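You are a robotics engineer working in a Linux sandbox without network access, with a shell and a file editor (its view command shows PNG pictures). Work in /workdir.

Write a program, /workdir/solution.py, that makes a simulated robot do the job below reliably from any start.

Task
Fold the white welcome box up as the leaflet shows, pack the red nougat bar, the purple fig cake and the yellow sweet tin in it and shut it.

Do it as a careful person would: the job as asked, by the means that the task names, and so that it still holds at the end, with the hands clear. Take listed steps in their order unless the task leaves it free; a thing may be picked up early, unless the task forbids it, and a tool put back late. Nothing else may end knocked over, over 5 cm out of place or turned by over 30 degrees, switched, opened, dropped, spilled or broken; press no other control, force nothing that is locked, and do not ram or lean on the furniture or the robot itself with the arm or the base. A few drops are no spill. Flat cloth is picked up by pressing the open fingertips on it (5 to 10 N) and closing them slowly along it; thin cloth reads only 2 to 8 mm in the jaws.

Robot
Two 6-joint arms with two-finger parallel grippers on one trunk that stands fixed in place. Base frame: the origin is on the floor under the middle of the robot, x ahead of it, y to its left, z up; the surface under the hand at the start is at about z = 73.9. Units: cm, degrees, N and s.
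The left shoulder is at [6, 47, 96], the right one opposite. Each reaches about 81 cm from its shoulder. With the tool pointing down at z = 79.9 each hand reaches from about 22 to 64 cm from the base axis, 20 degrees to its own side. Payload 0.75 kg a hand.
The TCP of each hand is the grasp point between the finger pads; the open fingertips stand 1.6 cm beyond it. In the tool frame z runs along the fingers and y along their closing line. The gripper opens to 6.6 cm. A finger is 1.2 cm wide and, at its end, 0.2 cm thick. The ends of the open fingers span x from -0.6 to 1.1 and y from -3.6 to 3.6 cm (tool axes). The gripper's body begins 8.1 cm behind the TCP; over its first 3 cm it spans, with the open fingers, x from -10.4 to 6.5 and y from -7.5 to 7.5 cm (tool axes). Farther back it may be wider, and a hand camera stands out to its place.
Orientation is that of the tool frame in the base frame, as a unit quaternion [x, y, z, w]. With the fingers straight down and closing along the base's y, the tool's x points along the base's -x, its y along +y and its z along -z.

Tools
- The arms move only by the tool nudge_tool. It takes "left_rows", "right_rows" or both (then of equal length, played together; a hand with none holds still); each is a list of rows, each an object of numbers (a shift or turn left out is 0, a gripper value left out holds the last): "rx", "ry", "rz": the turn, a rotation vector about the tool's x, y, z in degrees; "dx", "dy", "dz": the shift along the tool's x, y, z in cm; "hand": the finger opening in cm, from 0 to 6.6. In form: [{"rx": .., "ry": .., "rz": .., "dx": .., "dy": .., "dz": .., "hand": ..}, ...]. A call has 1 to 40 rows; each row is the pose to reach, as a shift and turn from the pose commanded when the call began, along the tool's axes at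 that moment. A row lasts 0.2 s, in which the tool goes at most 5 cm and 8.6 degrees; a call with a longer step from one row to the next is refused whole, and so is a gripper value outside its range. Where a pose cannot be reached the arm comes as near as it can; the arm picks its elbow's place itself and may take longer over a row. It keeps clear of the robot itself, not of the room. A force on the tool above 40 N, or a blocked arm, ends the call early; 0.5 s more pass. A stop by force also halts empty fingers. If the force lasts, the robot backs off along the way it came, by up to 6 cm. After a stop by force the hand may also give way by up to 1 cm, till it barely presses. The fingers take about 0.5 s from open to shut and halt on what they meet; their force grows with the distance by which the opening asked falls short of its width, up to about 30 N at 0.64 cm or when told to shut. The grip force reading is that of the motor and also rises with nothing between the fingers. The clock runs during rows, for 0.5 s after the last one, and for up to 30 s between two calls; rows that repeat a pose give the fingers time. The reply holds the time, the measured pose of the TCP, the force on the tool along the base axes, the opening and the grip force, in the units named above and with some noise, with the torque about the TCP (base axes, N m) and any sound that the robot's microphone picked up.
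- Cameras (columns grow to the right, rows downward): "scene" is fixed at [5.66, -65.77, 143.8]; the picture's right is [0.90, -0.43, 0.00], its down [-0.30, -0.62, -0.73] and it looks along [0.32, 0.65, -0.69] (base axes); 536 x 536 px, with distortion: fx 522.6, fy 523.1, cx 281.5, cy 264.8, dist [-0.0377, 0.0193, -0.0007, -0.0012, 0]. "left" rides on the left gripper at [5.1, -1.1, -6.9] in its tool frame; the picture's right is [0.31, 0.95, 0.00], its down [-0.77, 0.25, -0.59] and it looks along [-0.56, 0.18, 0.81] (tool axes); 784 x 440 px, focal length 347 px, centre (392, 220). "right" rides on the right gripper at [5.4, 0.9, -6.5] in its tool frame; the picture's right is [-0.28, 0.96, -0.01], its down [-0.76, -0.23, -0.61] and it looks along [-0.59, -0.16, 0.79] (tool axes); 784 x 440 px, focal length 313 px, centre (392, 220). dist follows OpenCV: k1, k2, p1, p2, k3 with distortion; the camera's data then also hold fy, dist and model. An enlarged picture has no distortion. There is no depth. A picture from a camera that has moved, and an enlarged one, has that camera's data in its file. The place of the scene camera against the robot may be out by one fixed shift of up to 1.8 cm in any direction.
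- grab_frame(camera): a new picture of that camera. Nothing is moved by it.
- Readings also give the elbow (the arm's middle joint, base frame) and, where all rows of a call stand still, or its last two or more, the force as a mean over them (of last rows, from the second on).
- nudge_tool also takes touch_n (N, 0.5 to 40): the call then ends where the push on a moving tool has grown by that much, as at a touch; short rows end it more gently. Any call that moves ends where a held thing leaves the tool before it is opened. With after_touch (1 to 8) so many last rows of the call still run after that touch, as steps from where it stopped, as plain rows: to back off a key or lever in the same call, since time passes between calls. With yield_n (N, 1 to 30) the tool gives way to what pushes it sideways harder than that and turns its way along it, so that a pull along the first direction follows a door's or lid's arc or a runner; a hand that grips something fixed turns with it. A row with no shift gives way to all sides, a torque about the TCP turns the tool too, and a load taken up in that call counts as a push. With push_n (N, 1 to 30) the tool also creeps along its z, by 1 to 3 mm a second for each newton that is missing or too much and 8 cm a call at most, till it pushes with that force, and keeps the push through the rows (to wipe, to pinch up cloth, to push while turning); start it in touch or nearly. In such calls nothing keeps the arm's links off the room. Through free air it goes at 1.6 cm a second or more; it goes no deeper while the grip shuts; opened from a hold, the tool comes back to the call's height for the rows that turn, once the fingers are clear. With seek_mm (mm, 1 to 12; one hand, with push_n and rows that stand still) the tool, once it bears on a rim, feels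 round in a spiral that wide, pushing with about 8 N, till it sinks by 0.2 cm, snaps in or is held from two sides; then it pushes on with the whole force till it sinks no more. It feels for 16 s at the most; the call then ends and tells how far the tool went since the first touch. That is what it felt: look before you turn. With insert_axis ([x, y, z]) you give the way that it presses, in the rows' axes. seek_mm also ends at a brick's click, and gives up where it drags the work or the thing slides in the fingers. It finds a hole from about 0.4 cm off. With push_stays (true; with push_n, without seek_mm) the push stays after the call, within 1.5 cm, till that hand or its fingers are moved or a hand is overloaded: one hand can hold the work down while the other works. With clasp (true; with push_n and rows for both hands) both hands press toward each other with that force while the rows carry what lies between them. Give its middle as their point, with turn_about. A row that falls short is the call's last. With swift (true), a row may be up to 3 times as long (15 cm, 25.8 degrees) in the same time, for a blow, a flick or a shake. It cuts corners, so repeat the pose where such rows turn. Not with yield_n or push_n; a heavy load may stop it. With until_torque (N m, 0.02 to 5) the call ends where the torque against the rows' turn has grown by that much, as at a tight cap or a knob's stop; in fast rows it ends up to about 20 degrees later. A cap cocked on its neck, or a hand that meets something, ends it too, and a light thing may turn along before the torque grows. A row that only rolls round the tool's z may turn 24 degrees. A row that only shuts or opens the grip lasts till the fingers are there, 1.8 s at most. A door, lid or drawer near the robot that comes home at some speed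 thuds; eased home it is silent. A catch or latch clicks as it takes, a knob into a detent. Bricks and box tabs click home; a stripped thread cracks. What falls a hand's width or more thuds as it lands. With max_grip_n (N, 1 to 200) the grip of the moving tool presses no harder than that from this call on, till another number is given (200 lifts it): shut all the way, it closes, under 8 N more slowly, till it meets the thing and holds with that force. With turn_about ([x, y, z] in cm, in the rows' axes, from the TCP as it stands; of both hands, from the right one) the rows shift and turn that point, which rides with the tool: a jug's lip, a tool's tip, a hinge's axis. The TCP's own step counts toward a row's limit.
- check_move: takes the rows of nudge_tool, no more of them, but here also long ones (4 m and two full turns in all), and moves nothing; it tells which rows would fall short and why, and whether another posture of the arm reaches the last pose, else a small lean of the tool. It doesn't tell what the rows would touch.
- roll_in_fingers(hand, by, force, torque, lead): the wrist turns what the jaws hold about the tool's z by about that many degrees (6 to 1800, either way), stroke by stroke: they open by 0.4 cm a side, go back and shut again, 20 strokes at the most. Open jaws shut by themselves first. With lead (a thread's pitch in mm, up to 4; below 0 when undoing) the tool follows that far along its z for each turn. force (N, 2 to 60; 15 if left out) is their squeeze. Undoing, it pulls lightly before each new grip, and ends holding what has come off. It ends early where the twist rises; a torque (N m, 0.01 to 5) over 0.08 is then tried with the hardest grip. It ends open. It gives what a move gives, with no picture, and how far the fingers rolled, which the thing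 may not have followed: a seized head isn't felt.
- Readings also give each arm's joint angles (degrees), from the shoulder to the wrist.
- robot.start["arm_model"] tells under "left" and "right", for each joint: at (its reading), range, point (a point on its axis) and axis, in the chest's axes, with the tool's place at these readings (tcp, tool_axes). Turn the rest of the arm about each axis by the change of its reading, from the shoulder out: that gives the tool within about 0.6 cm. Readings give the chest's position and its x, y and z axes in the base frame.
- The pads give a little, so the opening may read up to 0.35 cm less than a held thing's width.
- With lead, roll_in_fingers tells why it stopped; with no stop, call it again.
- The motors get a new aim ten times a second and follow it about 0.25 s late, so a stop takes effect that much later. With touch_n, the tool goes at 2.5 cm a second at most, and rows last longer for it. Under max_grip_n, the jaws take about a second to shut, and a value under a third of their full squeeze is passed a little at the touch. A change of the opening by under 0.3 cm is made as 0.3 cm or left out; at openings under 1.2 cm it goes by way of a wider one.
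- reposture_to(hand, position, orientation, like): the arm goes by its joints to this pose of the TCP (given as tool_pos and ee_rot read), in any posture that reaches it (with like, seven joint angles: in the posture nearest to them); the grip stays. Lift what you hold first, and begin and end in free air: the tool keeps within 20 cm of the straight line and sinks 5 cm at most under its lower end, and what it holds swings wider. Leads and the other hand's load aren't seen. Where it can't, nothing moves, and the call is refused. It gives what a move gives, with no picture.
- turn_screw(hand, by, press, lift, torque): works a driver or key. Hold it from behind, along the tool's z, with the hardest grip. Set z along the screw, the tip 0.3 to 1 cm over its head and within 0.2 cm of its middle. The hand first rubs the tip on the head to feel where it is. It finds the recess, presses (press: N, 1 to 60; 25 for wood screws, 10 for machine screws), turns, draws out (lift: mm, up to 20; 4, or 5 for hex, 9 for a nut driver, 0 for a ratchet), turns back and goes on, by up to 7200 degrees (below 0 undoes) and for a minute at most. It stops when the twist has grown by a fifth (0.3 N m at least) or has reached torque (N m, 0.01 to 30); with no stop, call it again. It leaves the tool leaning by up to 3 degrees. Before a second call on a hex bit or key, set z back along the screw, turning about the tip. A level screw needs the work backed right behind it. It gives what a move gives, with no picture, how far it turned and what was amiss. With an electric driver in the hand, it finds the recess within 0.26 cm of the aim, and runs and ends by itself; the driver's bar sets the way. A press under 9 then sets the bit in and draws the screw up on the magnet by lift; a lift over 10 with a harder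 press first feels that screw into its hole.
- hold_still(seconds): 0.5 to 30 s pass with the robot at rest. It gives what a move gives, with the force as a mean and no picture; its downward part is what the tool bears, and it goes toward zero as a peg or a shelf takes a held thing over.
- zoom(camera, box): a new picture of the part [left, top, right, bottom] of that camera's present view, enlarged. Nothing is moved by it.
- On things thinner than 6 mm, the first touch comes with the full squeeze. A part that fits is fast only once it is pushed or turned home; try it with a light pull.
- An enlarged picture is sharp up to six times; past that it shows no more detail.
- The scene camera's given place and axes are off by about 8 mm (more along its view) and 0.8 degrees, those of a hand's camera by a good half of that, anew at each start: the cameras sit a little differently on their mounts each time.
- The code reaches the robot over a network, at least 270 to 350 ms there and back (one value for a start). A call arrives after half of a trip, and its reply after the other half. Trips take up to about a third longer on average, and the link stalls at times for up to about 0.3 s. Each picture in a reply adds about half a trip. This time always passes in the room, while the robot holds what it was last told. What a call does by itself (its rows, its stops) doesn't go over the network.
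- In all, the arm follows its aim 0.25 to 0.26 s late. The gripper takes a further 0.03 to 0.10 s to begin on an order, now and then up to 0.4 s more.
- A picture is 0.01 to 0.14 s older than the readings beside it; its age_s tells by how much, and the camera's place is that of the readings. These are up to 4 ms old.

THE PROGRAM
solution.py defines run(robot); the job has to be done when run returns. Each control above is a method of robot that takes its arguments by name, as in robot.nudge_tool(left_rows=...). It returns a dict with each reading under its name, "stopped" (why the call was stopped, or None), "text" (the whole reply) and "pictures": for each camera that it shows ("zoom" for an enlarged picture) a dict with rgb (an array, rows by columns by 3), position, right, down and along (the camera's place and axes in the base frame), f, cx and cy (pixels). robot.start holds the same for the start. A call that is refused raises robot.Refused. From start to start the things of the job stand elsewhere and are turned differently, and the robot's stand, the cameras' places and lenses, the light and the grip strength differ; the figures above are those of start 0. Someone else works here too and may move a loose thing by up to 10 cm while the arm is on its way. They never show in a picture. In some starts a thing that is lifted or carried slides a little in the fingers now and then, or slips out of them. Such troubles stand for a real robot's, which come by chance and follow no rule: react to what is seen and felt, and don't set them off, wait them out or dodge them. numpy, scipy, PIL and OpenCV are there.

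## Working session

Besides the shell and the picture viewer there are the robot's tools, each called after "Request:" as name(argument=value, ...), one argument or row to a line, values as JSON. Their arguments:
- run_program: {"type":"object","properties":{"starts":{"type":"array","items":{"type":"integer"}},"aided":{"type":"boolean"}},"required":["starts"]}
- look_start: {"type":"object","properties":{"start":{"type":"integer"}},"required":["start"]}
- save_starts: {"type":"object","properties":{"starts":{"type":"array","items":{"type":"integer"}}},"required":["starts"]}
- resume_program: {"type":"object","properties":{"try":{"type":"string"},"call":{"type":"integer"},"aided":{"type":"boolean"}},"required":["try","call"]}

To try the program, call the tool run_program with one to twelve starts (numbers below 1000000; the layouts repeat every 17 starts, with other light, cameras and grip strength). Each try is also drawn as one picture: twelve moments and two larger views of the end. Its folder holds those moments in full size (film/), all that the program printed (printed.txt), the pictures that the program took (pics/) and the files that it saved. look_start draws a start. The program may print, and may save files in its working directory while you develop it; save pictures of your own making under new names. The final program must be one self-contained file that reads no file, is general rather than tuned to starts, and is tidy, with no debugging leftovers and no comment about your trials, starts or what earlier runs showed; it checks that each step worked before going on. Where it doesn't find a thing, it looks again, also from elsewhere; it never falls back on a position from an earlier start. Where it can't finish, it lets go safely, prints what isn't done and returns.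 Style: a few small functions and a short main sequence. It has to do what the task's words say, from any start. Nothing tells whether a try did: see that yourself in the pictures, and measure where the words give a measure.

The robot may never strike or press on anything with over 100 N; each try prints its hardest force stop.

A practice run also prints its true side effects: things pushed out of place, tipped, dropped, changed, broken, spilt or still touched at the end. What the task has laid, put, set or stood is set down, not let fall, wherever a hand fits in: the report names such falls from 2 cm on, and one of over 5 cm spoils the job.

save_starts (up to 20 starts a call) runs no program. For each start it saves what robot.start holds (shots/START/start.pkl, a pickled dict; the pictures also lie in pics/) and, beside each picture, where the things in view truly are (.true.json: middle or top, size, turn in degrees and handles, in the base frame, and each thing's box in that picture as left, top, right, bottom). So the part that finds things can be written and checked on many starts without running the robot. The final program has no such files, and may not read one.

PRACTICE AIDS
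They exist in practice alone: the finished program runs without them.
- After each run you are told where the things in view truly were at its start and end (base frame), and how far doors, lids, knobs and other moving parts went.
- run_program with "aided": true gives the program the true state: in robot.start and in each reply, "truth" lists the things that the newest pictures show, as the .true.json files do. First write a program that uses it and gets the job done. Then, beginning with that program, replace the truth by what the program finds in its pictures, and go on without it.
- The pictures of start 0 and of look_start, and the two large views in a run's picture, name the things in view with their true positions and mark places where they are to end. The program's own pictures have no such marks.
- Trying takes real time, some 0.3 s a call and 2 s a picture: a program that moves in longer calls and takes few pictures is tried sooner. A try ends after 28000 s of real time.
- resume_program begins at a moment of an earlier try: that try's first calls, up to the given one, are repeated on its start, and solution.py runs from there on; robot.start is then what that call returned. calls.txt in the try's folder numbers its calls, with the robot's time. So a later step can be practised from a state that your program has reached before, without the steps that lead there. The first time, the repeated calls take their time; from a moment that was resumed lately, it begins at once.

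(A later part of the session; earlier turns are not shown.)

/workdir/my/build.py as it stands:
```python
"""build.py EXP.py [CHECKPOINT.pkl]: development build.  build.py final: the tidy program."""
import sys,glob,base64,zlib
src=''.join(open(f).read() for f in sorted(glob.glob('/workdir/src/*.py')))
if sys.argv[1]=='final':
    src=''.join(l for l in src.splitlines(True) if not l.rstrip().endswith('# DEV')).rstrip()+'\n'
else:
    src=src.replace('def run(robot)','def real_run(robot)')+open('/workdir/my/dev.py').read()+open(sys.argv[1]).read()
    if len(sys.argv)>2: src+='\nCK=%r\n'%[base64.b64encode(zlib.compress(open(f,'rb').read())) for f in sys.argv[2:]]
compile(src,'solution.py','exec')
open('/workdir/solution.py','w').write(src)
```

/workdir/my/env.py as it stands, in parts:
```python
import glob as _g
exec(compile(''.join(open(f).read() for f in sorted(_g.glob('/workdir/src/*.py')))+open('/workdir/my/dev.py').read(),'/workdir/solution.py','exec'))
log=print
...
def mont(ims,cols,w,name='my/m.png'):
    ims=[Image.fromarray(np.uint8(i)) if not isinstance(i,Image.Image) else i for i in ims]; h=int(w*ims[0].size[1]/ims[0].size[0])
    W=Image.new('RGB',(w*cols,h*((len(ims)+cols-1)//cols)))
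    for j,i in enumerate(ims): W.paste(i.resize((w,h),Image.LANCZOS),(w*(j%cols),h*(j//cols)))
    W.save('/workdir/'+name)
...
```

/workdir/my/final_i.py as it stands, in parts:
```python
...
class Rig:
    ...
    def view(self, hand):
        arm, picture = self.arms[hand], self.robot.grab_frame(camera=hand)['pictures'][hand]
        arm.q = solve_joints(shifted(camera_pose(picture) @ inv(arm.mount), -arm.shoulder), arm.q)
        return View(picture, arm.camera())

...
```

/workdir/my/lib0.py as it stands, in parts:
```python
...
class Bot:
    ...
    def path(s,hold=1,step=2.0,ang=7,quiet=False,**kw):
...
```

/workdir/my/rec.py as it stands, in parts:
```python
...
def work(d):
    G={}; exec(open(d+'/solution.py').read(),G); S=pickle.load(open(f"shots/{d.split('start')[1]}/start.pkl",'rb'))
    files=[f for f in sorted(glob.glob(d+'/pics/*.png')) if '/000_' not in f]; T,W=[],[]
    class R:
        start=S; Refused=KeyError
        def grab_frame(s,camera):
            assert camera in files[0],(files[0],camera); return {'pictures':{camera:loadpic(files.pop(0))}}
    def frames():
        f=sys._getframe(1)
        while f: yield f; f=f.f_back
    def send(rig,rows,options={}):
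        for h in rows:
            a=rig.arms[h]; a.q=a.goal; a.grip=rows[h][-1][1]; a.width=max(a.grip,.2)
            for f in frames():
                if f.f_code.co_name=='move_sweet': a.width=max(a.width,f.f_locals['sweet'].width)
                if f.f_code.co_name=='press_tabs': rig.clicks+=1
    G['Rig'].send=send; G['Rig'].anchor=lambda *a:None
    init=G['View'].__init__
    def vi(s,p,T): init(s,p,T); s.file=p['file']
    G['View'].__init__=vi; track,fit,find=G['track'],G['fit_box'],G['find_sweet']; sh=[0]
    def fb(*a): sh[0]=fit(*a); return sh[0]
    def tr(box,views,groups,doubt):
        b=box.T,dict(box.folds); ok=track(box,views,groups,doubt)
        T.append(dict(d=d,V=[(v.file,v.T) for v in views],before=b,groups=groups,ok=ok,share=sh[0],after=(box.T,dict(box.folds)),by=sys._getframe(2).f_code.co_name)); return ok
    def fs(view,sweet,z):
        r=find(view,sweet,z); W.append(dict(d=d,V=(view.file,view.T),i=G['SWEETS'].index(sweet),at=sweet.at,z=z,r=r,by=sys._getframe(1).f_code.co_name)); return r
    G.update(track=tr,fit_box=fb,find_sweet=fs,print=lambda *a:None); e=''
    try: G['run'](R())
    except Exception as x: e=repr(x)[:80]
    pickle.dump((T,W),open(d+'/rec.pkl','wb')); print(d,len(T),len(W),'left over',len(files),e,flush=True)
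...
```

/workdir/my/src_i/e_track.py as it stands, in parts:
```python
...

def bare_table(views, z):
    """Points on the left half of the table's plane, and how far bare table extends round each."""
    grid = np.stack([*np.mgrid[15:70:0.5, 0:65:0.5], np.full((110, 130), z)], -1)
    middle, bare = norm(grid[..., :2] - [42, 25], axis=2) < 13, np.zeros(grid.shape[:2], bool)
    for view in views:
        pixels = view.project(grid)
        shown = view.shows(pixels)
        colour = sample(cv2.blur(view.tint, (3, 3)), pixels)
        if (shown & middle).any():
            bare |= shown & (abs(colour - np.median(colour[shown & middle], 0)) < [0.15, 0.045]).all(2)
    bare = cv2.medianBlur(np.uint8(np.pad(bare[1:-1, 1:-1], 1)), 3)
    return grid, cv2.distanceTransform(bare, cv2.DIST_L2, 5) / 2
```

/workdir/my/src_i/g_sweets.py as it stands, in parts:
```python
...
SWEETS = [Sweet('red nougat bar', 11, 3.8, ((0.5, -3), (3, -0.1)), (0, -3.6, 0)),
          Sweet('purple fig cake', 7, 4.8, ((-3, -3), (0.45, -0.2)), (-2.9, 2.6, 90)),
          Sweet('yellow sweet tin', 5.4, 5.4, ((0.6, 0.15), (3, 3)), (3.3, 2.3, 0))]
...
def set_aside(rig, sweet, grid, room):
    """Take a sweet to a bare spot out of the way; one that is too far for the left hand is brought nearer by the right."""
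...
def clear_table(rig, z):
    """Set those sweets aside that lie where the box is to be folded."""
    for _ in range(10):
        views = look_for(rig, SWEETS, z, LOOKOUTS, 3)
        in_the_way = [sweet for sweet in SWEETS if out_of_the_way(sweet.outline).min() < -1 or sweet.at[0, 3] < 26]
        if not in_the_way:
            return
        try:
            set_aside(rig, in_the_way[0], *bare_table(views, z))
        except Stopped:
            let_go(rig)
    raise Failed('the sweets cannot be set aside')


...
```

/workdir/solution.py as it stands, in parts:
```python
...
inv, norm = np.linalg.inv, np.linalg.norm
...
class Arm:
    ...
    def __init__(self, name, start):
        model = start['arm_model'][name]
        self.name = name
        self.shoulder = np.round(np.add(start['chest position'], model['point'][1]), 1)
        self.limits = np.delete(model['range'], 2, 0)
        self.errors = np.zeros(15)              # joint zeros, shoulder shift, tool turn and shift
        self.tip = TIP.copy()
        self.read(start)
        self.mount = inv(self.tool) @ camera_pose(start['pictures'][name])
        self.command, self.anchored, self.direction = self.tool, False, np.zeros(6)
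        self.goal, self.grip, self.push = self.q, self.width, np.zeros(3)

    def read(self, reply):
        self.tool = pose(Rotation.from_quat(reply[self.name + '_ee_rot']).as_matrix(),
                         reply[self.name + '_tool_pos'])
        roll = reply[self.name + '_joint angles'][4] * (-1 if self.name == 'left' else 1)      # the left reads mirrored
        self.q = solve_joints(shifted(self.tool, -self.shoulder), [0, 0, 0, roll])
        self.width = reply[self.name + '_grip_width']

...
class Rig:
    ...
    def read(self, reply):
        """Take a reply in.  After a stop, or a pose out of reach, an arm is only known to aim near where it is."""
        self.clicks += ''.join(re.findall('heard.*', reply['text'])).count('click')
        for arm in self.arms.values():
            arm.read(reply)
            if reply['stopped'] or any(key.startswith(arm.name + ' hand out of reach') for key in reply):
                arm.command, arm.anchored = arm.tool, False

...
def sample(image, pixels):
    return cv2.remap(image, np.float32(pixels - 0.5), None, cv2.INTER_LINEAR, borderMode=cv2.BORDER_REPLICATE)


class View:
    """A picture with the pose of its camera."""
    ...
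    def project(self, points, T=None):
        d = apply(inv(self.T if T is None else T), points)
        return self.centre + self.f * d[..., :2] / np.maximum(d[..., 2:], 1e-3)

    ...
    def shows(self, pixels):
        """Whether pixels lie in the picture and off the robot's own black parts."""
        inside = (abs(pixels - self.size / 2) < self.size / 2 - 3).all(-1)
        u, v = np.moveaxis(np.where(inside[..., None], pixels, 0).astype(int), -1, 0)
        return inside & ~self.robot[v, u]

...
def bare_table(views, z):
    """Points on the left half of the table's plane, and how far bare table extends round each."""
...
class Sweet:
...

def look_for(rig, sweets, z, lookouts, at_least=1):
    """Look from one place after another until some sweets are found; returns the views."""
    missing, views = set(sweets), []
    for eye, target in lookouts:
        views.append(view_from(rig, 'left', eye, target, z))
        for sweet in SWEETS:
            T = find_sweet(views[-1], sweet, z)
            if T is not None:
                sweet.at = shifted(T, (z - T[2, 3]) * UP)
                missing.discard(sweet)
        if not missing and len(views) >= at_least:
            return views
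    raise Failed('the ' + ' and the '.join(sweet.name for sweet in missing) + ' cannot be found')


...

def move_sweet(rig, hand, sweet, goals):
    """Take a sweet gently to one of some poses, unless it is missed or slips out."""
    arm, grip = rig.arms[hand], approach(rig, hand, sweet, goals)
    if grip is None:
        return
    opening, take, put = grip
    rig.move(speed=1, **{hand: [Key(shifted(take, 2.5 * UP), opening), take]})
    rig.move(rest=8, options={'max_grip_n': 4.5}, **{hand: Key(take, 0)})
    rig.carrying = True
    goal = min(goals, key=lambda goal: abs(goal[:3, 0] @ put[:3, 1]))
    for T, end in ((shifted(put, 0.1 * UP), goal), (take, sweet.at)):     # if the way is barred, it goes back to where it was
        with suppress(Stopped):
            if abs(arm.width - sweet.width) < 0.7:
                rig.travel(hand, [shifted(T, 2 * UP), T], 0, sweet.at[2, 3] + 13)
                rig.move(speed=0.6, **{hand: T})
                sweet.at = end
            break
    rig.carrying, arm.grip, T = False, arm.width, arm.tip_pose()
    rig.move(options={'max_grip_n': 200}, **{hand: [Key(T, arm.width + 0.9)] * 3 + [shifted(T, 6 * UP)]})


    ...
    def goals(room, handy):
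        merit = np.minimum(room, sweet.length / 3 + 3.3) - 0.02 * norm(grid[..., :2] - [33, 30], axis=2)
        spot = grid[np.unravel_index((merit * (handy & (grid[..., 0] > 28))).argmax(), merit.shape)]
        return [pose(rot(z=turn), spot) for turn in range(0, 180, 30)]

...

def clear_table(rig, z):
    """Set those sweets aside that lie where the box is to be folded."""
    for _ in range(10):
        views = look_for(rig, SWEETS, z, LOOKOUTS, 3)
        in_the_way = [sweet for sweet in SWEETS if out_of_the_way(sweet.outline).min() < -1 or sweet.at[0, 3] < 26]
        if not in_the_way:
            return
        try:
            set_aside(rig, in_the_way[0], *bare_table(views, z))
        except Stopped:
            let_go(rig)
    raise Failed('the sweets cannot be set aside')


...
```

```bash
cd /workdir; cat > my/rec2.py <<'E'
"""rec2.py RUNDIR..: replay the table clearing of unaided tries; record bare_table inputs and move_sweet goals -> RUNDIR/bare.pkl"""
import sys,glob,json,pickle,numpy as np,cv2,multiprocessing as mp,os
from PIL import Image
cv2.setNumThreads(1)
def loadpic(f):
    c=json.load(open(f[:-4]+'.json')); c={k:(np.array(v) if isinstance(v,list) else v) for k,v in c.items()}; c['rgb']=np.array(Image.open(f).convert('RGB')); c['file']=f; return c
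class Done(BaseException): pass
def work(d):
    sp=f"shots/{d.split('start')[1]}/start.pkl"
    if not os.path.exists(sp): print(d,'no shot'); return
    G={}; exec(open(d+'/solution.py').read(),G); S=pickle.load(open(sp,'rb'))
    files=[f for f in sorted(glob.glob(d+'/pics/*.png')) if '/000_' not in f]; B=[]; SV=[None]
    class R:
        start=S; Refused=KeyError
        def grab_frame(s,camera):
            assert camera in files[0],(files[0],camera); return {'pictures':{camera:loadpic(files.pop(0))}}
    def frames():
        f=sys._getframe(1)
        while f: yield f; f=f.f_back
    def send(rig,rows,options={}):
        for h in rows:
            a=rig.arms[h]; a.q=a.goal; a.grip=rows[h][-1][1]; a.width=max(a.grip,.2)
            for f in frames():
                if f.f_code.co_name=='move_sweet': a.width=max(a.width,f.f_locals['sweet'].width)
    G['Rig'].send=send; G['Rig'].anchor=lambda *a:None
    init=G['View'].__init__
    def vi(s,p,T): init(s,p,T); s.file=p['file']
    G['View'].__init__=vi; lf,ms,ct=G['look_for'],G['move_sweet'],G['clear_table']
    def lf2(rig,sweets,z,*a):
        vs=lf(rig,sweets,z,*a); B.append(dict(d=d,V=[(v.file,v.T) for v in vs],z=z,at=[s.at for s in G['SWEETS']],blank=SV[0])); return vs
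    def ms2(rig,hand,sweet,goals):
        B[-1].update(hand=hand,i=G['SWEETS'].index(sweet),goal=goals[0][:3,3]); return ms(rig,hand,sweet,goals)
    def ct2(*a): SV[0]=sys._getframe(1).f_locals['survey'].blank; ct(*a); raise Done
    G.update(look_for=lf2,move_sweet=ms2,clear_table=ct2,print=lambda *a:None); e=''
    try: G['run'](R())
    except Done: pass
    except Exception as x: e=repr(x)[:80]
    pickle.dump(B,open(d+'/bare.pkl','wb')); print(d,[(b['i'],b['hand'][0],np.round(b['goal'][:2],1).tolist()) for b in B if 'goal' in b],e,flush=True)
with mp.Pool(2) as p: p.map(work,sys.argv[1:],1)
E
python3 my/rec2.py runs/108_*/ 2>&1 | head -3; python3 my/rec2.py $(ls -d runs/108_*)
cat > my/t6.py <<'E'
exec(open('/workdir/my/env.py').read())
import pickle
b=pickle.load(open('runs/108_start707/bare.pkl','rb'))[0]
V=[View(loadpic(f),T) for f,T in b['V']]; grid,room=bare_table(V,b['z']); ims=[]
mid=norm(grid[...,:2]-[42,25],axis=2)<13
for v in V:
    px=v.project(grid); sh=v.shows(px); im=np.clip(sample(v.rgb,px),0,255)*sh[...,None]; im[mid^(cv2.erode(np.uint8(mid),None)>0)]=(0,0,255); ims.append(im[::-1,::-1])
    print((sh&mid).sum(),np.median(sample(v.tint,px)[sh&mid],0))
ims.append(np.dstack([np.clip(room*20+60*(room>0),0,255)]*3)[::-1,::-1])
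mont(ims,4,390)
E
python3 my/t6.py
```

```text
runs/108_start701/ [(0, 'l', [33.0, 32.0]), (1, 'l', [41.0, 31.0]), (2, 'l', [46.5, 38.5])] 
runs/108_start700/ [(0, 'l', [33.0, 32.0]), (1, 'l', [41.0, 31.5]), (2, 'l', [39.5, 40.5])] 
runs/108_start702/ [(0, 'l', [33.0, 32.0]), (1, 'l', [41.0, 31.0]), (2, 'l', [39.0, 39.0])] 
runs/108_start701 [(0, 'l', [33.0, 32.0]), (1, 'l', [41.0, 31.0]), (2, 'l', [46.5, 38.5])] 
runs/108_start700 [(0, 'l', [33.0, 32.0]), (1, 'l', [41.0, 31.5]), (2, 'l', [39.5, 40.5])] 
runs/108_start702 [(0, 'l', [33.0, 32.0]), (1, 'l', [41.0, 31.0]), (2, 'l', [39.0, 39.0])] 
runs/108_start703 [(0, 'l', [33.0, 32.0]), (1, 'l', [41.0, 31.0]), (2, 'l', [40.0, 39.5])] 
runs/108_start704 [(0, 'l', [33.0, 32.0]), (1, 'l', [37.5, 38.5]), (2, 'l', [43.5, 31.5])] 
runs/108_start705 [(0, 'l', [35.0, 32.0]), (1, 'l', [43.0, 31.0]), (2, 'l', [42.0, 39.0])] 
runs/108_start707 [(0, 'l', [33.0, 32.0])] 
runs/108_start706 [(0, 'l', [37.5, 32.0]), (1, 'l', [29.5, 31.0])] 
runs/108_start708 [(0, 'l', [39.5, 36.5])] 
runs/108_start709 [(0, 'l', [33.0, 32.0]), (1, 'l', [33.0, 40.0]), (2, 'l', [43.0, 30.5])] 
runs/108_start710 [(2, 'l', [36.0, 38.5])] 
runs/108_start711 [(0, 'l', [32.5, 32.0]), (0, 'l', [32.5, 32.0]), (1, 'l', [38.5, 38.0]), (2, 'l', [43.5, 30.5])] 
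1563 [0.09 0.09]
1348 [0.15 0.02]
1777 [0.03 0.09]
```

View /workdir/my/m.png

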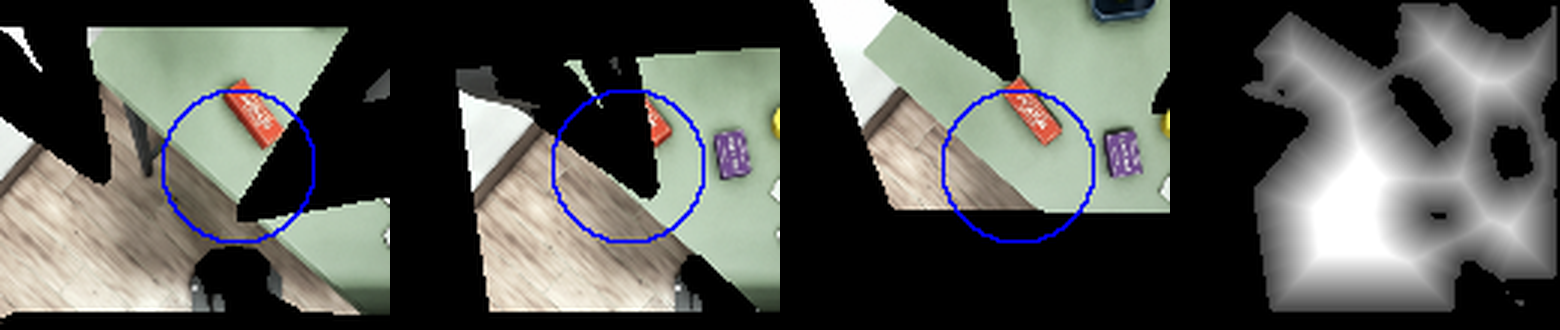

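```bash
cd /workdir; time python3 my/rec2.py $(ls -d runs/100_* runs/102_* runs/103_* runs/107_* runs/099_*) | cut -c6-150; ls runs | awk -F'start' '$2%17==10' | tail -12
```

```text
099_start607 no shot
099_start619 [] TypeError("work.<locals>.<lambda>() got an unexpected keyword argument 'file'")
099_start605 [] TypeError("work.<locals>.<lambda>() got an unexpected keyword argument 'file'")
099_start620 [] TypeError("work.<locals>.<lambda>() got an unexpected keyword argument 'file'")
100_start630 [(0, 'l', [30.5, 32.0]), (0, 'l', [30.5, 32.0]), (2, 'l', [41.5, 30.5])] 
100_start631 [(0, 'l', [33.0, 32.0]), (0, 'l', [33.0, 32.0]), (1, 'l', [41.0, 31.0]), (2, 'l', [39.5, 40.0])] 
100_start633 [(0, 'l', [33.0, 32.0]), (1, 'l', [41.0, 31.0]), (2, 'l', [46.5, 38.5])] 
100_start632 [(0, 'l', [33.0, 32.0]), (0, 'l', [33.0, 32.0]), (1, 'l', [41.5, 31.0]), (2, 'l', [40.5, 40.0])] 
100_start634 [(0, 'l', [34.0, 34.0]), (1, 'l', [43.0, 34.5]), (2, 'l', [38.5, 41.0])] 
100_start635 [(0, 'l', [33.0, 32.0]), (1, 'l', [41.0, 31.0]), (2, 'l', [40.0, 39.0])] 
100_start636 [(0, 'l', [33.0, 32.0]), (1, 'l', [39.0, 38.5]), (2, 'l', [44.0, 30.5])] 
100_start637 [(0, 'l', [34.5, 32.0]), (1, 'l', [42.5, 31.0]), (2, 'l', [41.0, 39.0])] 
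100_start638 [(0, 'l', [38.0, 32.0]), (1, 'l', [30.5, 31.0])] 
100_start639 [(0, 'l', [33.0, 35.5]), (1, 'l', [43.0, 31.0]), (1, 'l', [43.0, 31.0]), (2, 'l', [40.0, 39.5])] 
100_start640 [(0, 'l', [41.5, 33.5])] 
100_start641 [(0, 'l', [33.0, 32.0]), (0, 'l', [33.0, 32.0]), (1, 'l', [33.0, 40.5]), (2, 'l', [43.5, 30.5])] 
102_start650 [(0, 'l', [33.0, 32.0]), (1, 'l', [40.5, 33.5]), (2, 'l', [37.0, 42.0])] 
102_start652 [(0, 'l', [33.0, 32.0]), (1, 'l', [41.5, 31.0]), (2, 'l', [40.0, 39.5])] 
102_start651 [(0, 'l', [33.0, 32.0]), (1, 'l', [41.0, 31.5]), (1, 'l', [41.0, 31.0]), (1, 'l', [41.0, 33.0]), (2, 'l', [38.5, 41.0])] 
102_start653 [(0, 'l', [33.0, 32.0]), (2, 'l', [37.5, 38.0])] 
102_start654 [(0, 'l', [34.5, 32.0]), (1, 'l', [42.5, 31.0]), (2, 'l', [41.5, 39.0])] 
102_start655 [(0, 'l', [38.0, 32.0]), (1, 'l', [30.0, 31.0])] 
102_start657 [(0, 'l', [39.5, 36.5])] 
102_start656 [(0, 'l', [33.0, 32.0]), (1, 'l', [41.0, 34.5]), (1, 'l', [41.0, 34.5]), (2, 'l', [49.0, 32.0])] 
102_start659 [(2, 'l', [35.5, 39.0])] 
102_start658 [(0, 'l', [34.0, 32.5]), (1, 'l', [33.0, 40.5]), (2, 'l', [44.5, 30.5])] 
102_start660 [(0, 'l', [32.5, 32.0]), (1, 'l', [38.0, 38.5]), (2, 'l', [43.5, 30.5])] 
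102_start661 [(0, 'l', [32.0, 32.5]), (1, 'l', [39.5, 33.5]), (2, 'l', [37.0, 41.5])] 
103_start23456 [(2, 'l', [35.5, 38.5])] 
103_start314159 [(0, 'l', [33.0, 38.5]), (1, 'l', [42.0, 31.0])] 
103_start51234 [(2, 'l', [36.0, 39.0])] 
103_start555555 [(0, 'l', [33.0, 32.0]), (1, 'l', [33.0, 40.0]), (2, 'l', [43.5, 30.5])] 
103_start662 [(0, 'l', [33.0, 38.5]), (1, 'l', [40.5, 34.0])] 
103_start663 [(1, 'l', [44.0, 31.0]), (1, 'l', [44.0, 31.0]), (2, 'l', [39.0, 39.0])] 
103_start664 [(0, 'l', [30.5, 32.0]), (1, 'l', [39.0, 31.0]), (2, 'l', [39.5, 38.5])] 
103_start665 [(0, 'l', [33.0, 32.0]), (1, 'l', [40.5, 31.0]), (2, 'l', [39.0, 40.0])] 
103_start666 [(0, 'l', [34.5, 34.5]), (1, 'l', [43.0, 31.0]), (2, 'l', [28.5, 42.5])] 
103_start7014 [(0, 'l', [53.0, 34.0]), (1, 'l', [54.0, 22.5]), (2, 'l', [58.5, 43.5])] 
103_start867530 [(0, 'l', [33.0, 32.0]), (0, 'l', [33.0, 32.0]), (1, 'l', [41.0, 31.0]), (1, 'l', [41.0, 31.0]), (2, 'l', [39.5, 40.5])] 
103_start90017 [(0, 'l', [33.0, 32.0]), (1, 'l', [41.0, 31.0]), (2, 'l', [39.5, 40.0])] 
107_start51234 [(2, 'l', [36.0, 39.0])] 
107_start555555 [(0, 'l', [33.0, 32.0]), (1, 'l', [33.0, 40.0]), (2, 'l', [43.5, 30.5])] 
107_start641 [(0, 'l', [33.0, 32.0]), (1, 'l', [33.0, 40.0]), (2, 'l', [43.5, 30.5])] 
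094_start520
094_start554
095_start605
096_start554
096_start605
097_start605
097_start622
099_start605
100_start639
102_start656
103_start7014
108_start707
real	2m12.868s
user	4m7.237s
sys	0m5.945s
```

```bash
cd /workdir; cat > my/t7.py <<'E'
exec(open('/workdir/my/env.py').read())
import pickle,glob
for f in sorted(glob.glob('runs/10*/bare.pkl')):
    B=[b for b in pickle.load(open(f,'rb')) if 'goal' in b]
    if not B: continue
    b=B[0]; V=[View(loadpic(f),T) for f,T in b['V']]
    grid = np.stack([*np.mgrid[15:70:0.5, 0:65:0.5], np.full((110, 130), b['z'])], -1)
    near=np.min([norm(grid-T[:3,3],axis=2) for T in b['at']],0)<8
    cs=[(sample(cv2.blur(v.tint,(3,3)),v.project(grid)),v.shows(v.project(grid))) for v in V]
    pool=np.median(np.concatenate([c[s&near] for c,s in cs]),0)
    print(f.split('/')[1],np.round(pool,3),' '.join(f"{(s&near).sum():5d} {np.round(np.median(c[s&near],0)-pool,3)}" for c,s in cs))
E
python3 my/t7.py 2>/dev/null
```

```text
100_start630 [0.17 0.13]  1224 [ 0.02 -0.  ]  1887 [-0.  0.]  1438 [-0. -0.]
100_start631 [0.24 0.07]   866 [-0.01 -0.01]  1721 [0.01 0.  ]  1460 [-0. -0.]
100_start632 [0.09 0.09]  1196 [ 0.01 -0.  ]  1794 [ 0. -0.]  1197 [-0.02  0.  ]
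100_start633 [-0.01  0.07]   775 [ 0.   -0.02]  1959 [0.   0.01]  1345 [-0.    0.01]
100_start634 [0.14 0.16]   913 [ 0.01 -0.03]  1786 [0.   0.01]  1121 [-0.01  0.  ]
100_start635 [0.18 0.04]  1150 [0. 0.]  1924 [0. 0.]  1322 [-0.   -0.01]
100_start636 [0.16 0.21]  1560 [-0. -0.]  2096 [0.01 0.  ]  1460 [-0.01 -0.  ]
100_start637 [0.14 0.08]   796 [-0.01  0.  ]  1564 [ 0.01 -0.  ]  1503 [-0. -0.]
100_start638 [0.1  0.14]  1888 [ 0. -0.]  2145 [ 0. -0.]  1291 [-0.  0.]
100_start639 [0.18 0.11]   748 [-0.03 -0.02]  1974 [0.01 0.01]   996 [-0.01 -0.  ]
100_start640 [0.21 0.14]  1944 [ 0. -0.]  1591 [ 0. -0.]   412 [-0.01  0.  ]
100_start641 [0.12 0.06]   748 [-0.02 -0.1 ]  2154 [0.01 0.01]  1539 [-0.  0.]
102_start650 [0.19 0.04]  1442 [0. 0.]  1374 [-0. -0.]  1407 [-0.  0.]
102_start651 [0.28 0.12]   629 [ 0.   -0.01]  1786 [0. 0.]  1102 [-0.01 -0.  ]
102_start652 [0.35 0.16]  1352 [0.01 0.01]  2053 [0. 0.]  1428 [-0.01 -0.01]
102_start653 [0.14 0.11]  1210 [-0. -0.]  2316 [0. 0.]  1785 [-0. -0.]
102_start654 [0.14 0.16]   854 [-0.01  0.  ]  1826 [0. 0.]  1628 [-0. -0.]
102_start655 [0.12 0.14]  1414 [ 0. -0.]  2129 [0. 0.]  1365 [-0.01 -0.  ]
102_start656 [0.17 0.16]   853 [ 0.04 -0.02]  1580 [-0.    0.01]   445 [-0.01 -0.  ]
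102_start657 [-0.02  0.04]  1871 [ 0. -0.]  1815 [0. 0.]   631 [-0.01  0.  ]
102_start658 [0.18 0.12]  1014 [-0.   -0.08]  2144 [0. 0.]  1402 [-0.  0.]
102_start659 [0.29 0.19]  1928 [-0. -0.]  1494 [ 0. -0.]  1193 [-0.  0.]
102_start660 [0.24 0.14]  1376 [-0.   -0.01]  1478 [0. 0.]  1385 [-0.  0.]
102_start661 [0.13 0.18]  1444 [-0.01 -0.01]  1807 [0.01 0.01]  1359 [-0. -0.]
103_start23456 [0.12 0.11]  2151 [-0. -0.]  1264 [0.02 0.  ]  1191 [-0.01  0.  ]
103_start314159 [0.04 0.21]  2190 [0. 0.]  1733 [0. 0.]  1754 [-0. -0.]
103_start51234 [0.12 0.03]  1601 [-0. -0.]  1482 [0.01 0.  ]  1403 [-0. -0.]
103_start555555 [0.2  0.12]   976 [ 0.   -0.01]  1976 [0.01 0.  ]  1607 [-0.01  0.  ]
103_start662 [0.17 0.14]  1335 [0. 0.]  1652 [0. 0.]  1768 [-0. -0.]
103_start663 [0.02 0.18]  1912 [ 0. -0.]  1961 [0. 0.]  1789 [-0. -0.]
103_start664 [0.14 0.13]  1002 [0.01 0.  ]  1941 [-0.  0.]  1770 [-0. -0.]
103_start665 [0.03 0.06]  1138 [-0. -0.]  1533 [0.01 0.  ]  1409 [-0.  0.]
103_start666 [0.25 0.13]   972 [-0.   -0.01]  2051 [0. 0.]  1418 [0. 0.]
103_start7014 [0.21 0.06]   813 [-0. -0.]  1627 [0. 0.]  1631 [-0. -0.]
103_start867530 [0.18 0.05]  1397 [0.01 0.  ]  1715 [ 0. -0.]  1371 [-0.01 -0.  ]
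103_start90017 [0.2  0.16]   868 [-0.01 -0.02]  1965 [0. 0.]  1508 [-0.  0.]
107_start51234 [0.12 0.02]  1598 [-0. -0.]  1477 [0.02 0.  ]  1410 [-0.01  0.  ]
107_start555555 [0.2  0.12]   973 [ 0.   -0.01]  1972 [0.01 0.  ]  1610 [-0.01  0.  ]
107_start641 [0.12 0.06]   745 [-0.02 -0.1 ]  2157 [0.01 0.01]  1534 [-0. -0.]
108_start700 [0.18 0.15]  1222 [ 0.01 -0.01]  1913 [0.01 0.  ]  1383 [-0.01  0.  ]
108_start701 [0.19 0.09]   704 [ 0. -0.]  1945 [0. 0.]  1407 [-0.01 -0.  ]
108_start702 [0.15 0.15]   555 [ 0.01 -0.03]  1785 [0.   0.01]  1001 [-0.01  0.  ]
108_start703 [0.28 0.12]  1288 [0.01 0.  ]  2132 [-0.  0.]  1385 [-0.   -0.01]
108_start704 [0.03 0.12]  1744 [-0. -0.]  1839 [0.01 0.  ]  1562 [-0.01 -0.  ]
108_start705 [0.27 0.15]   776 [-0.02 -0.  ]  1843 [0.01 0.  ]  1593 [ 0. -0.]
108_start706 [0.15 0.12]  1417 [ 0. -0.]  2082 [ 0. -0.]  1179 [-0.  0.]
108_start707 [0.03 0.11]   801 [ 0.   -0.01]  1316 [0.   0.01]  1703 [-0. -0.]
108_start708 [0.2  0.15]  1930 [-0. -0.]  1882 [0. 0.]   455 [-0.  0.]
108_start709 [0.19 0.14]  1046 [-0.  0.]  1945 [ 0. -0.]  1418 [-0. -0.]
108_start710 [0.17 0.11]  2066 [-0. -0.]  1389 [0.01 0.  ]  1250 [-0.01 -0.  ]
108_start711 [0.1  0.07]   930 [-0.  0.]  1434 [0.02 0.01]  1510 [-0.01 -0.  ]
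```

```bash
cd /workdir; cat > my/t8.py <<'E'
import json,glob,numpy as np,collections
R=collections.defaultdict(list)
for d in glob.glob('shots/*'):
    s=int(d.split('/')[1]); th={}
    for f in glob.glob(d+'/pics/*.true.json'):
        j=json.load(open(f)); j=j if isinstance(j,list) else j.get('things',j)
        for t in (j if isinstance(j,list) else [dict(name=k,**v) for k,v in j.items()]): th[t['name']]=t
    b=th.get('white welcome box')
    if b: R[s%17].append((s,b.get('middle'),[v for k,v in b.items() if 'turn' in k][0]))
n=0
for k in sorted(R):
    base=np.median([(r[2]%360) for r in R[k]]); n+=len(R[k])
    print(k,len(R[k]),base,[(r[0],round(r[2]%360-base),[round(v) for v in r[1][:2]]) for r in sorted(R[k]) if abs(r[2]%360-base)>4])
print(n)
E
python3 my/t8.py
```

```text
Traceback (most recent call last):
  File "/workdir/my/t8.py", line 9, in <module>
    if b: R[s%17].append((s,b.get('middle'),[v for k,v in b.items() if 'turn' in k][0]))
                                            ~~~~~~~~~~~~~~~~~~~~~~~~~~~~~~~~~~~~~~~^^^
IndexError: list index out of range
```

```bash
cd /workdir; python3 - <<'E'
p='src/e_track.py'; s=open(p).read()
i=s.index('def bare_table'); j=s.index('    bare = cv2.medianBlur(np.uint8(np.pad')
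s=s[:i]+'''def bare_table(views, places):
    """Points on the left half of the table's plane, and how far bare table extends round each.

    The table's colour is taken from round some places that are known to be on it."""
    grid = np.stack([*np.mgrid[15:70:0.5, 0:65:0.5], np.full((110, 130), places[0][2])], -1)
    near = norm(grid[:, :, None] - places, axis=3).min(2) < 8
    shown = np.array([view.shows(view.project(grid)) for view in views])
    colour = np.array([sample(cv2.blur(view.tint, (3, 3)), view.project(grid)) for view in views])
    bare = (shown & (abs(colour - np.median(colour[shown & near], 0)) < [0.15, 0.045]).all(3)).any(0)
'''+s[j:]
open(p,'w').write(s)
p='src/g_sweets.py'; s=open(p).read()
old="*bare_table(views, z))"; assert old in s
open(p,'w').write(s.replace(old,"*bare_table(views, [sweet.at[:3, 3] for sweet in SWEETS]))"))
E
cat > my/t9.py <<'E'
exec(open('/workdir/my/env.py').read())
import pickle,glob,sys
ims=[]
class A:
    def __init__(s,y): s.shoulder=np.array([6,y,96.])
class RG: arms={'left':A(47),'right':A(-47)}
stand_by=lambda *a:None; got=[]
move_sweet=lambda rig,hand,sweet,goals:got.append((hand,goals[0][:3,3]))
for f in sorted(sum((glob.glob(p+'/bare.pkl') for p in sys.argv[1:]),[])):
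    B=[b for b in pickle.load(open(f,'rb')) if 'goal' in b]; o=[]
    for k,b in enumerate(B):
        V=[View(loadpic(g),T) for g,T in b['V']]
        grid,room=bare_table(V,[T[:3,3] for T in b['at']])
        for s,T in zip(SWEETS,b['at']): s.at=T
        set_aside(RG,SWEETS[b['i']],grid,room); g=got[-1][1]; ij=int((g[0]-15)*2),int(g[1]*2)
        o.append(f"{b['i']}:{room[ij]:.1f}"+(f" moved to {g[:2]}" if norm(g-b['goal'])>2 else ''))
        if k==0:
            px=[v.project(grid) for v in V]; im=np.max([np.clip(sample(v.rgb,p),0,255)*v.shows(p)[...,None] for v,p in zip(V,px)],0)
            im[room>0]=im[room>0]*[.4,.7,1]+[0,0,50]; im=np.ascontiguousarray(np.uint8(np.clip(im,0,255))); cv2.circle(im,ij[::-1],3,(255,255,255),-1)
            im=np.ascontiguousarray(im[::-1,::-1]); cv2.putText(im,f.split('start')[1][:-9],(2,106),0,.35,(255,0,0)); ims.append(im)
    if any('moved' in x or float(x[2:5])<5 for x in o): print(f.split('/')[1],o)
mont(ims,10,156)
E
python3 my/t9.py 'runs/10[0238]_*'; head -c 400 shots/707/pics/000_scene.true.json
```

```text
103_start663 ['1:5.7 moved to [43.5 33. ]', '1:6.1', '2:5.3']
108_start707 ['0:7.0 moved to [53. 34.]']
{"time_s": 0.0, "things": [{"name": "white welcome box", "centre": [30.9, -18.3, 74.9], "size": [16.3, 17.3, 0.3], "yaw": 141.0, "tilt": 0, "foot_top_z": [74.7, 75.0], "box": [210, 188, 335, 264]}, {"name": "red nougat bar", "centre": [50.1, 22.8, 75.7], "size": [11.0, 3.8, 1.9], "yaw": 39.0, "tilt": 0, "foot_top_z": [74.7, 76.6], "box": [186, 401, 266, 489]}, {"name": "white welcome box inside", 
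```

View /workdir/my/m.png

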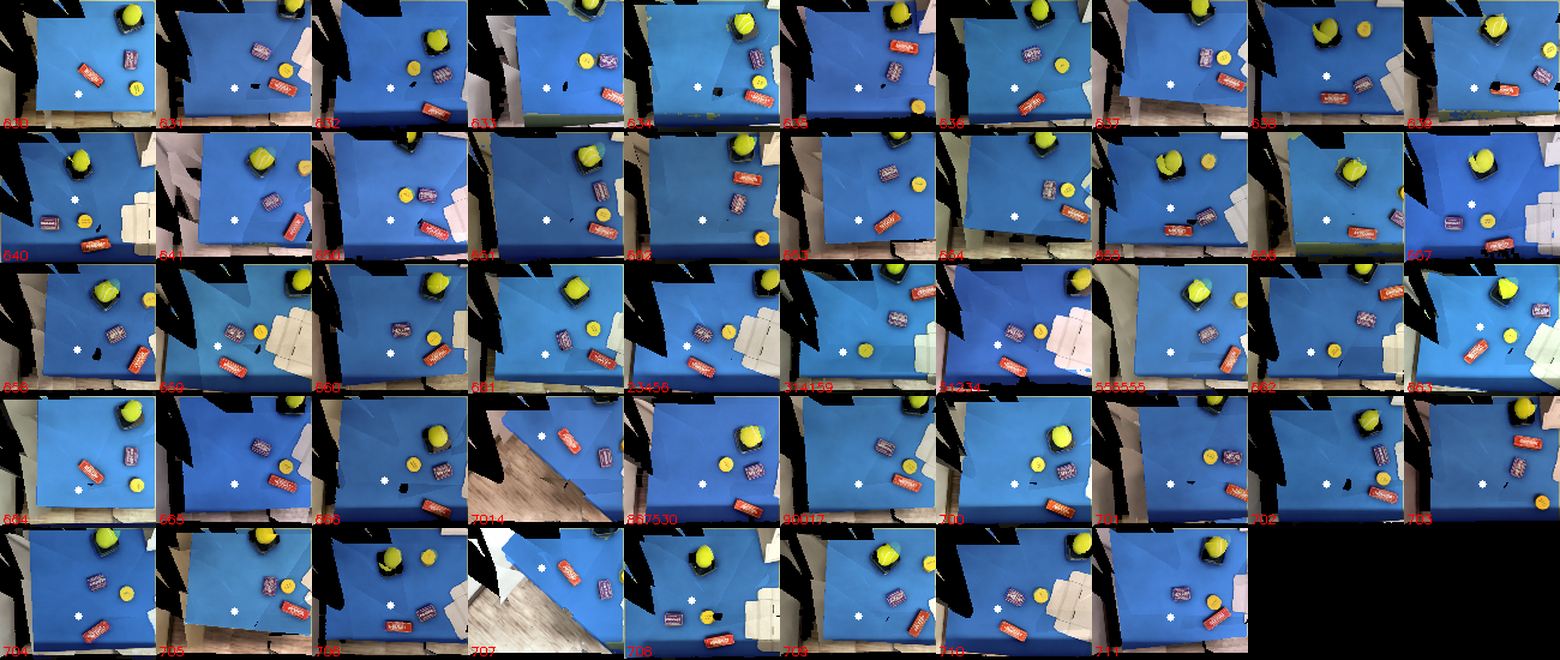

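Request:
save_starts(
  starts=[724,741,758,775,792,809,826,843,860,877],
)

```text
shots/724: start.pkl, pics/000_scene.true.json, pics/000_right.true.json, pics/000_left.true.json
shots/741: start.pkl, pics/000_scene.true.json, pics/000_right.true.json, pics/000_left.true.json
shots/758: start.pkl, pics/000_scene.true.json, pics/000_right.true.json, pics/000_left.true.json
shots/775: start.pkl, pics/000_scene.true.json, pics/000_right.true.json, pics/000_left.true.json
shots/792: start.pkl, pics/000_scene.true.json, pics/000_right.true.json, pics/000_left.true.json
shots/809: start.pkl, pics/000_scene.true.json, pics/000_right.true.json, pics/000_left.true.json
shots/826: start.pkl, pics/000_scene.true.json, pics/000_right.true.json, pics/000_left.true.json
shots/843: start.pkl, pics/000_scene.true.json, pics/000_right.true.json, pics/000_left.true.json
shots/860: start.pkl, pics/000_scene.true.json, pics/000_right.true.json, pics/000_left.true.json
shots/877: start.pkl, pics/000_scene.true.json, pics/000_right.true.json, pics/000_left.true.json
```

```bash
cd /workdir; python3 my/build.py final; cp solution.py my/final_j.py; rm -rf my/src_j; cp -r src my/src_j; diff my/final_i.py solution.py
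```

```text
772,781c772,780
< def bare_table(views, z):
<     """Points on the left half of the table's plane, and how far bare table extends round each."""
<     grid = np.stack([*np.mgrid[15:70:0.5, 0:65:0.5], np.full((110, 130), z)], -1)
<     middle, bare = norm(grid[..., :2] - [42, 25], axis=2) < 13, np.zeros(grid.shape[:2], bool)
<     for view in views:
<         pixels = view.project(grid)
<         shown = view.shows(pixels)
<         colour = sample(cv2.blur(view.tint, (3, 3)), pixels)
<         if (shown & middle).any():
<             bare |= shown & (abs(colour - np.median(colour[shown & middle], 0)) < [0.15, 0.045]).all(2)
---
> def bare_table(views, places):
>     """Points on the left half of the table's plane, and how far bare table extends round each.
> 
>     The table's colour is taken from round some places that are known to be on it."""
>     grid = np.stack([*np.mgrid[15:70:0.5, 0:65:0.5], np.full((110, 130), places[0][2])], -1)
>     near = norm(grid[:, :, None] - places, axis=3).min(2) < 8
>     shown = np.array([view.shows(view.project(grid)) for view in views])
>     colour = np.array([sample(cv2.blur(view.tint, (3, 3)), view.project(grid)) for view in views])
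>     bare = (shown & (abs(colour - np.median(colour[shown & near], 0)) < [0.15, 0.045]).all(3)).any(0)
1465c1464
<             set_aside(rig, in_the_way[0], *bare_table(views, z))
---
>             set_aside(rig, in_the_way[0], *bare_table(views, [sweet.at[:3, 3] for sweet in SWEETS]))
```

```bash
cd /workdir; sed -i "s/b.get('middle'),\[v for k,v in b.items() if 'turn' in k\]\[0\]/b['centre'],b['yaw']/" my/t8.py; cat >> my/t8.py <<'E'
print([(r[0],r[2],r[1][:2]) for r in sorted(R[10])])
E
python3 my/t8.py
```

```text
0 4 151.0 []
1 6 162.0 []
2 6 155.0 []
3 8 170.0 []
4 7 199.0 []
5 6 187.0 []
6 6 167.0 []
7 7 202.0 []
8 7 146.0 []
9 6 207.0 []
10 22 186.0 [(401, -45, [31, -18]), (554, -45, [31, -18]), (605, -45, [31, -18]), (707, -45, [31, -18]), (758, -45, [31, -18]), (792, -45, [31, -18]), (843, -45, [31, -18]), (877, -45, [31, -18]), (7014, -45, [31, -18])]
11 7 180.0 []
12 8 199.0 []
13 7 162.0 []
14 5 177.0 []
15 4 165.0 []
16 5 181.0 []
121
[(10, -174.0, [46.7, -20.4]), (27, -174.0, [46.7, -20.4]), (401, 141.0, [30.9, -18.3]), (503, -174.0, [46.7, -20.3]), (520, -174.0, [36.7, -21.0]), (537, -174.0, [46.7, -20.3]), (554, 141.0, [30.9, -18.3]), (605, 141.0, [30.9, -18.3]), (639, -174.0, [46.7, -20.3]), (656, -174.0, [42.0, -25.7]), (707, 141.0, [30.9, -18.3]), (724, -174.0, [42.0, -25.7]), (741, -174.0, [36.7, -21.0]), (758, 141.0, [30.9, -18.3]), (775, -174.0, [42.0, -25.7]), (792, 141.0, [30.9, -18.3]), (809, -174.0, [46.7, -20.4]), (826, -174.0, [46.7, -20.4]), (843, 141.0, [30.9, -18.3]), (860, -174.0, [46.7, -20.4]), (877, 141.0, [30.9, -18.3]), (7014, 141.0, [30.9, -18.3])]
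```

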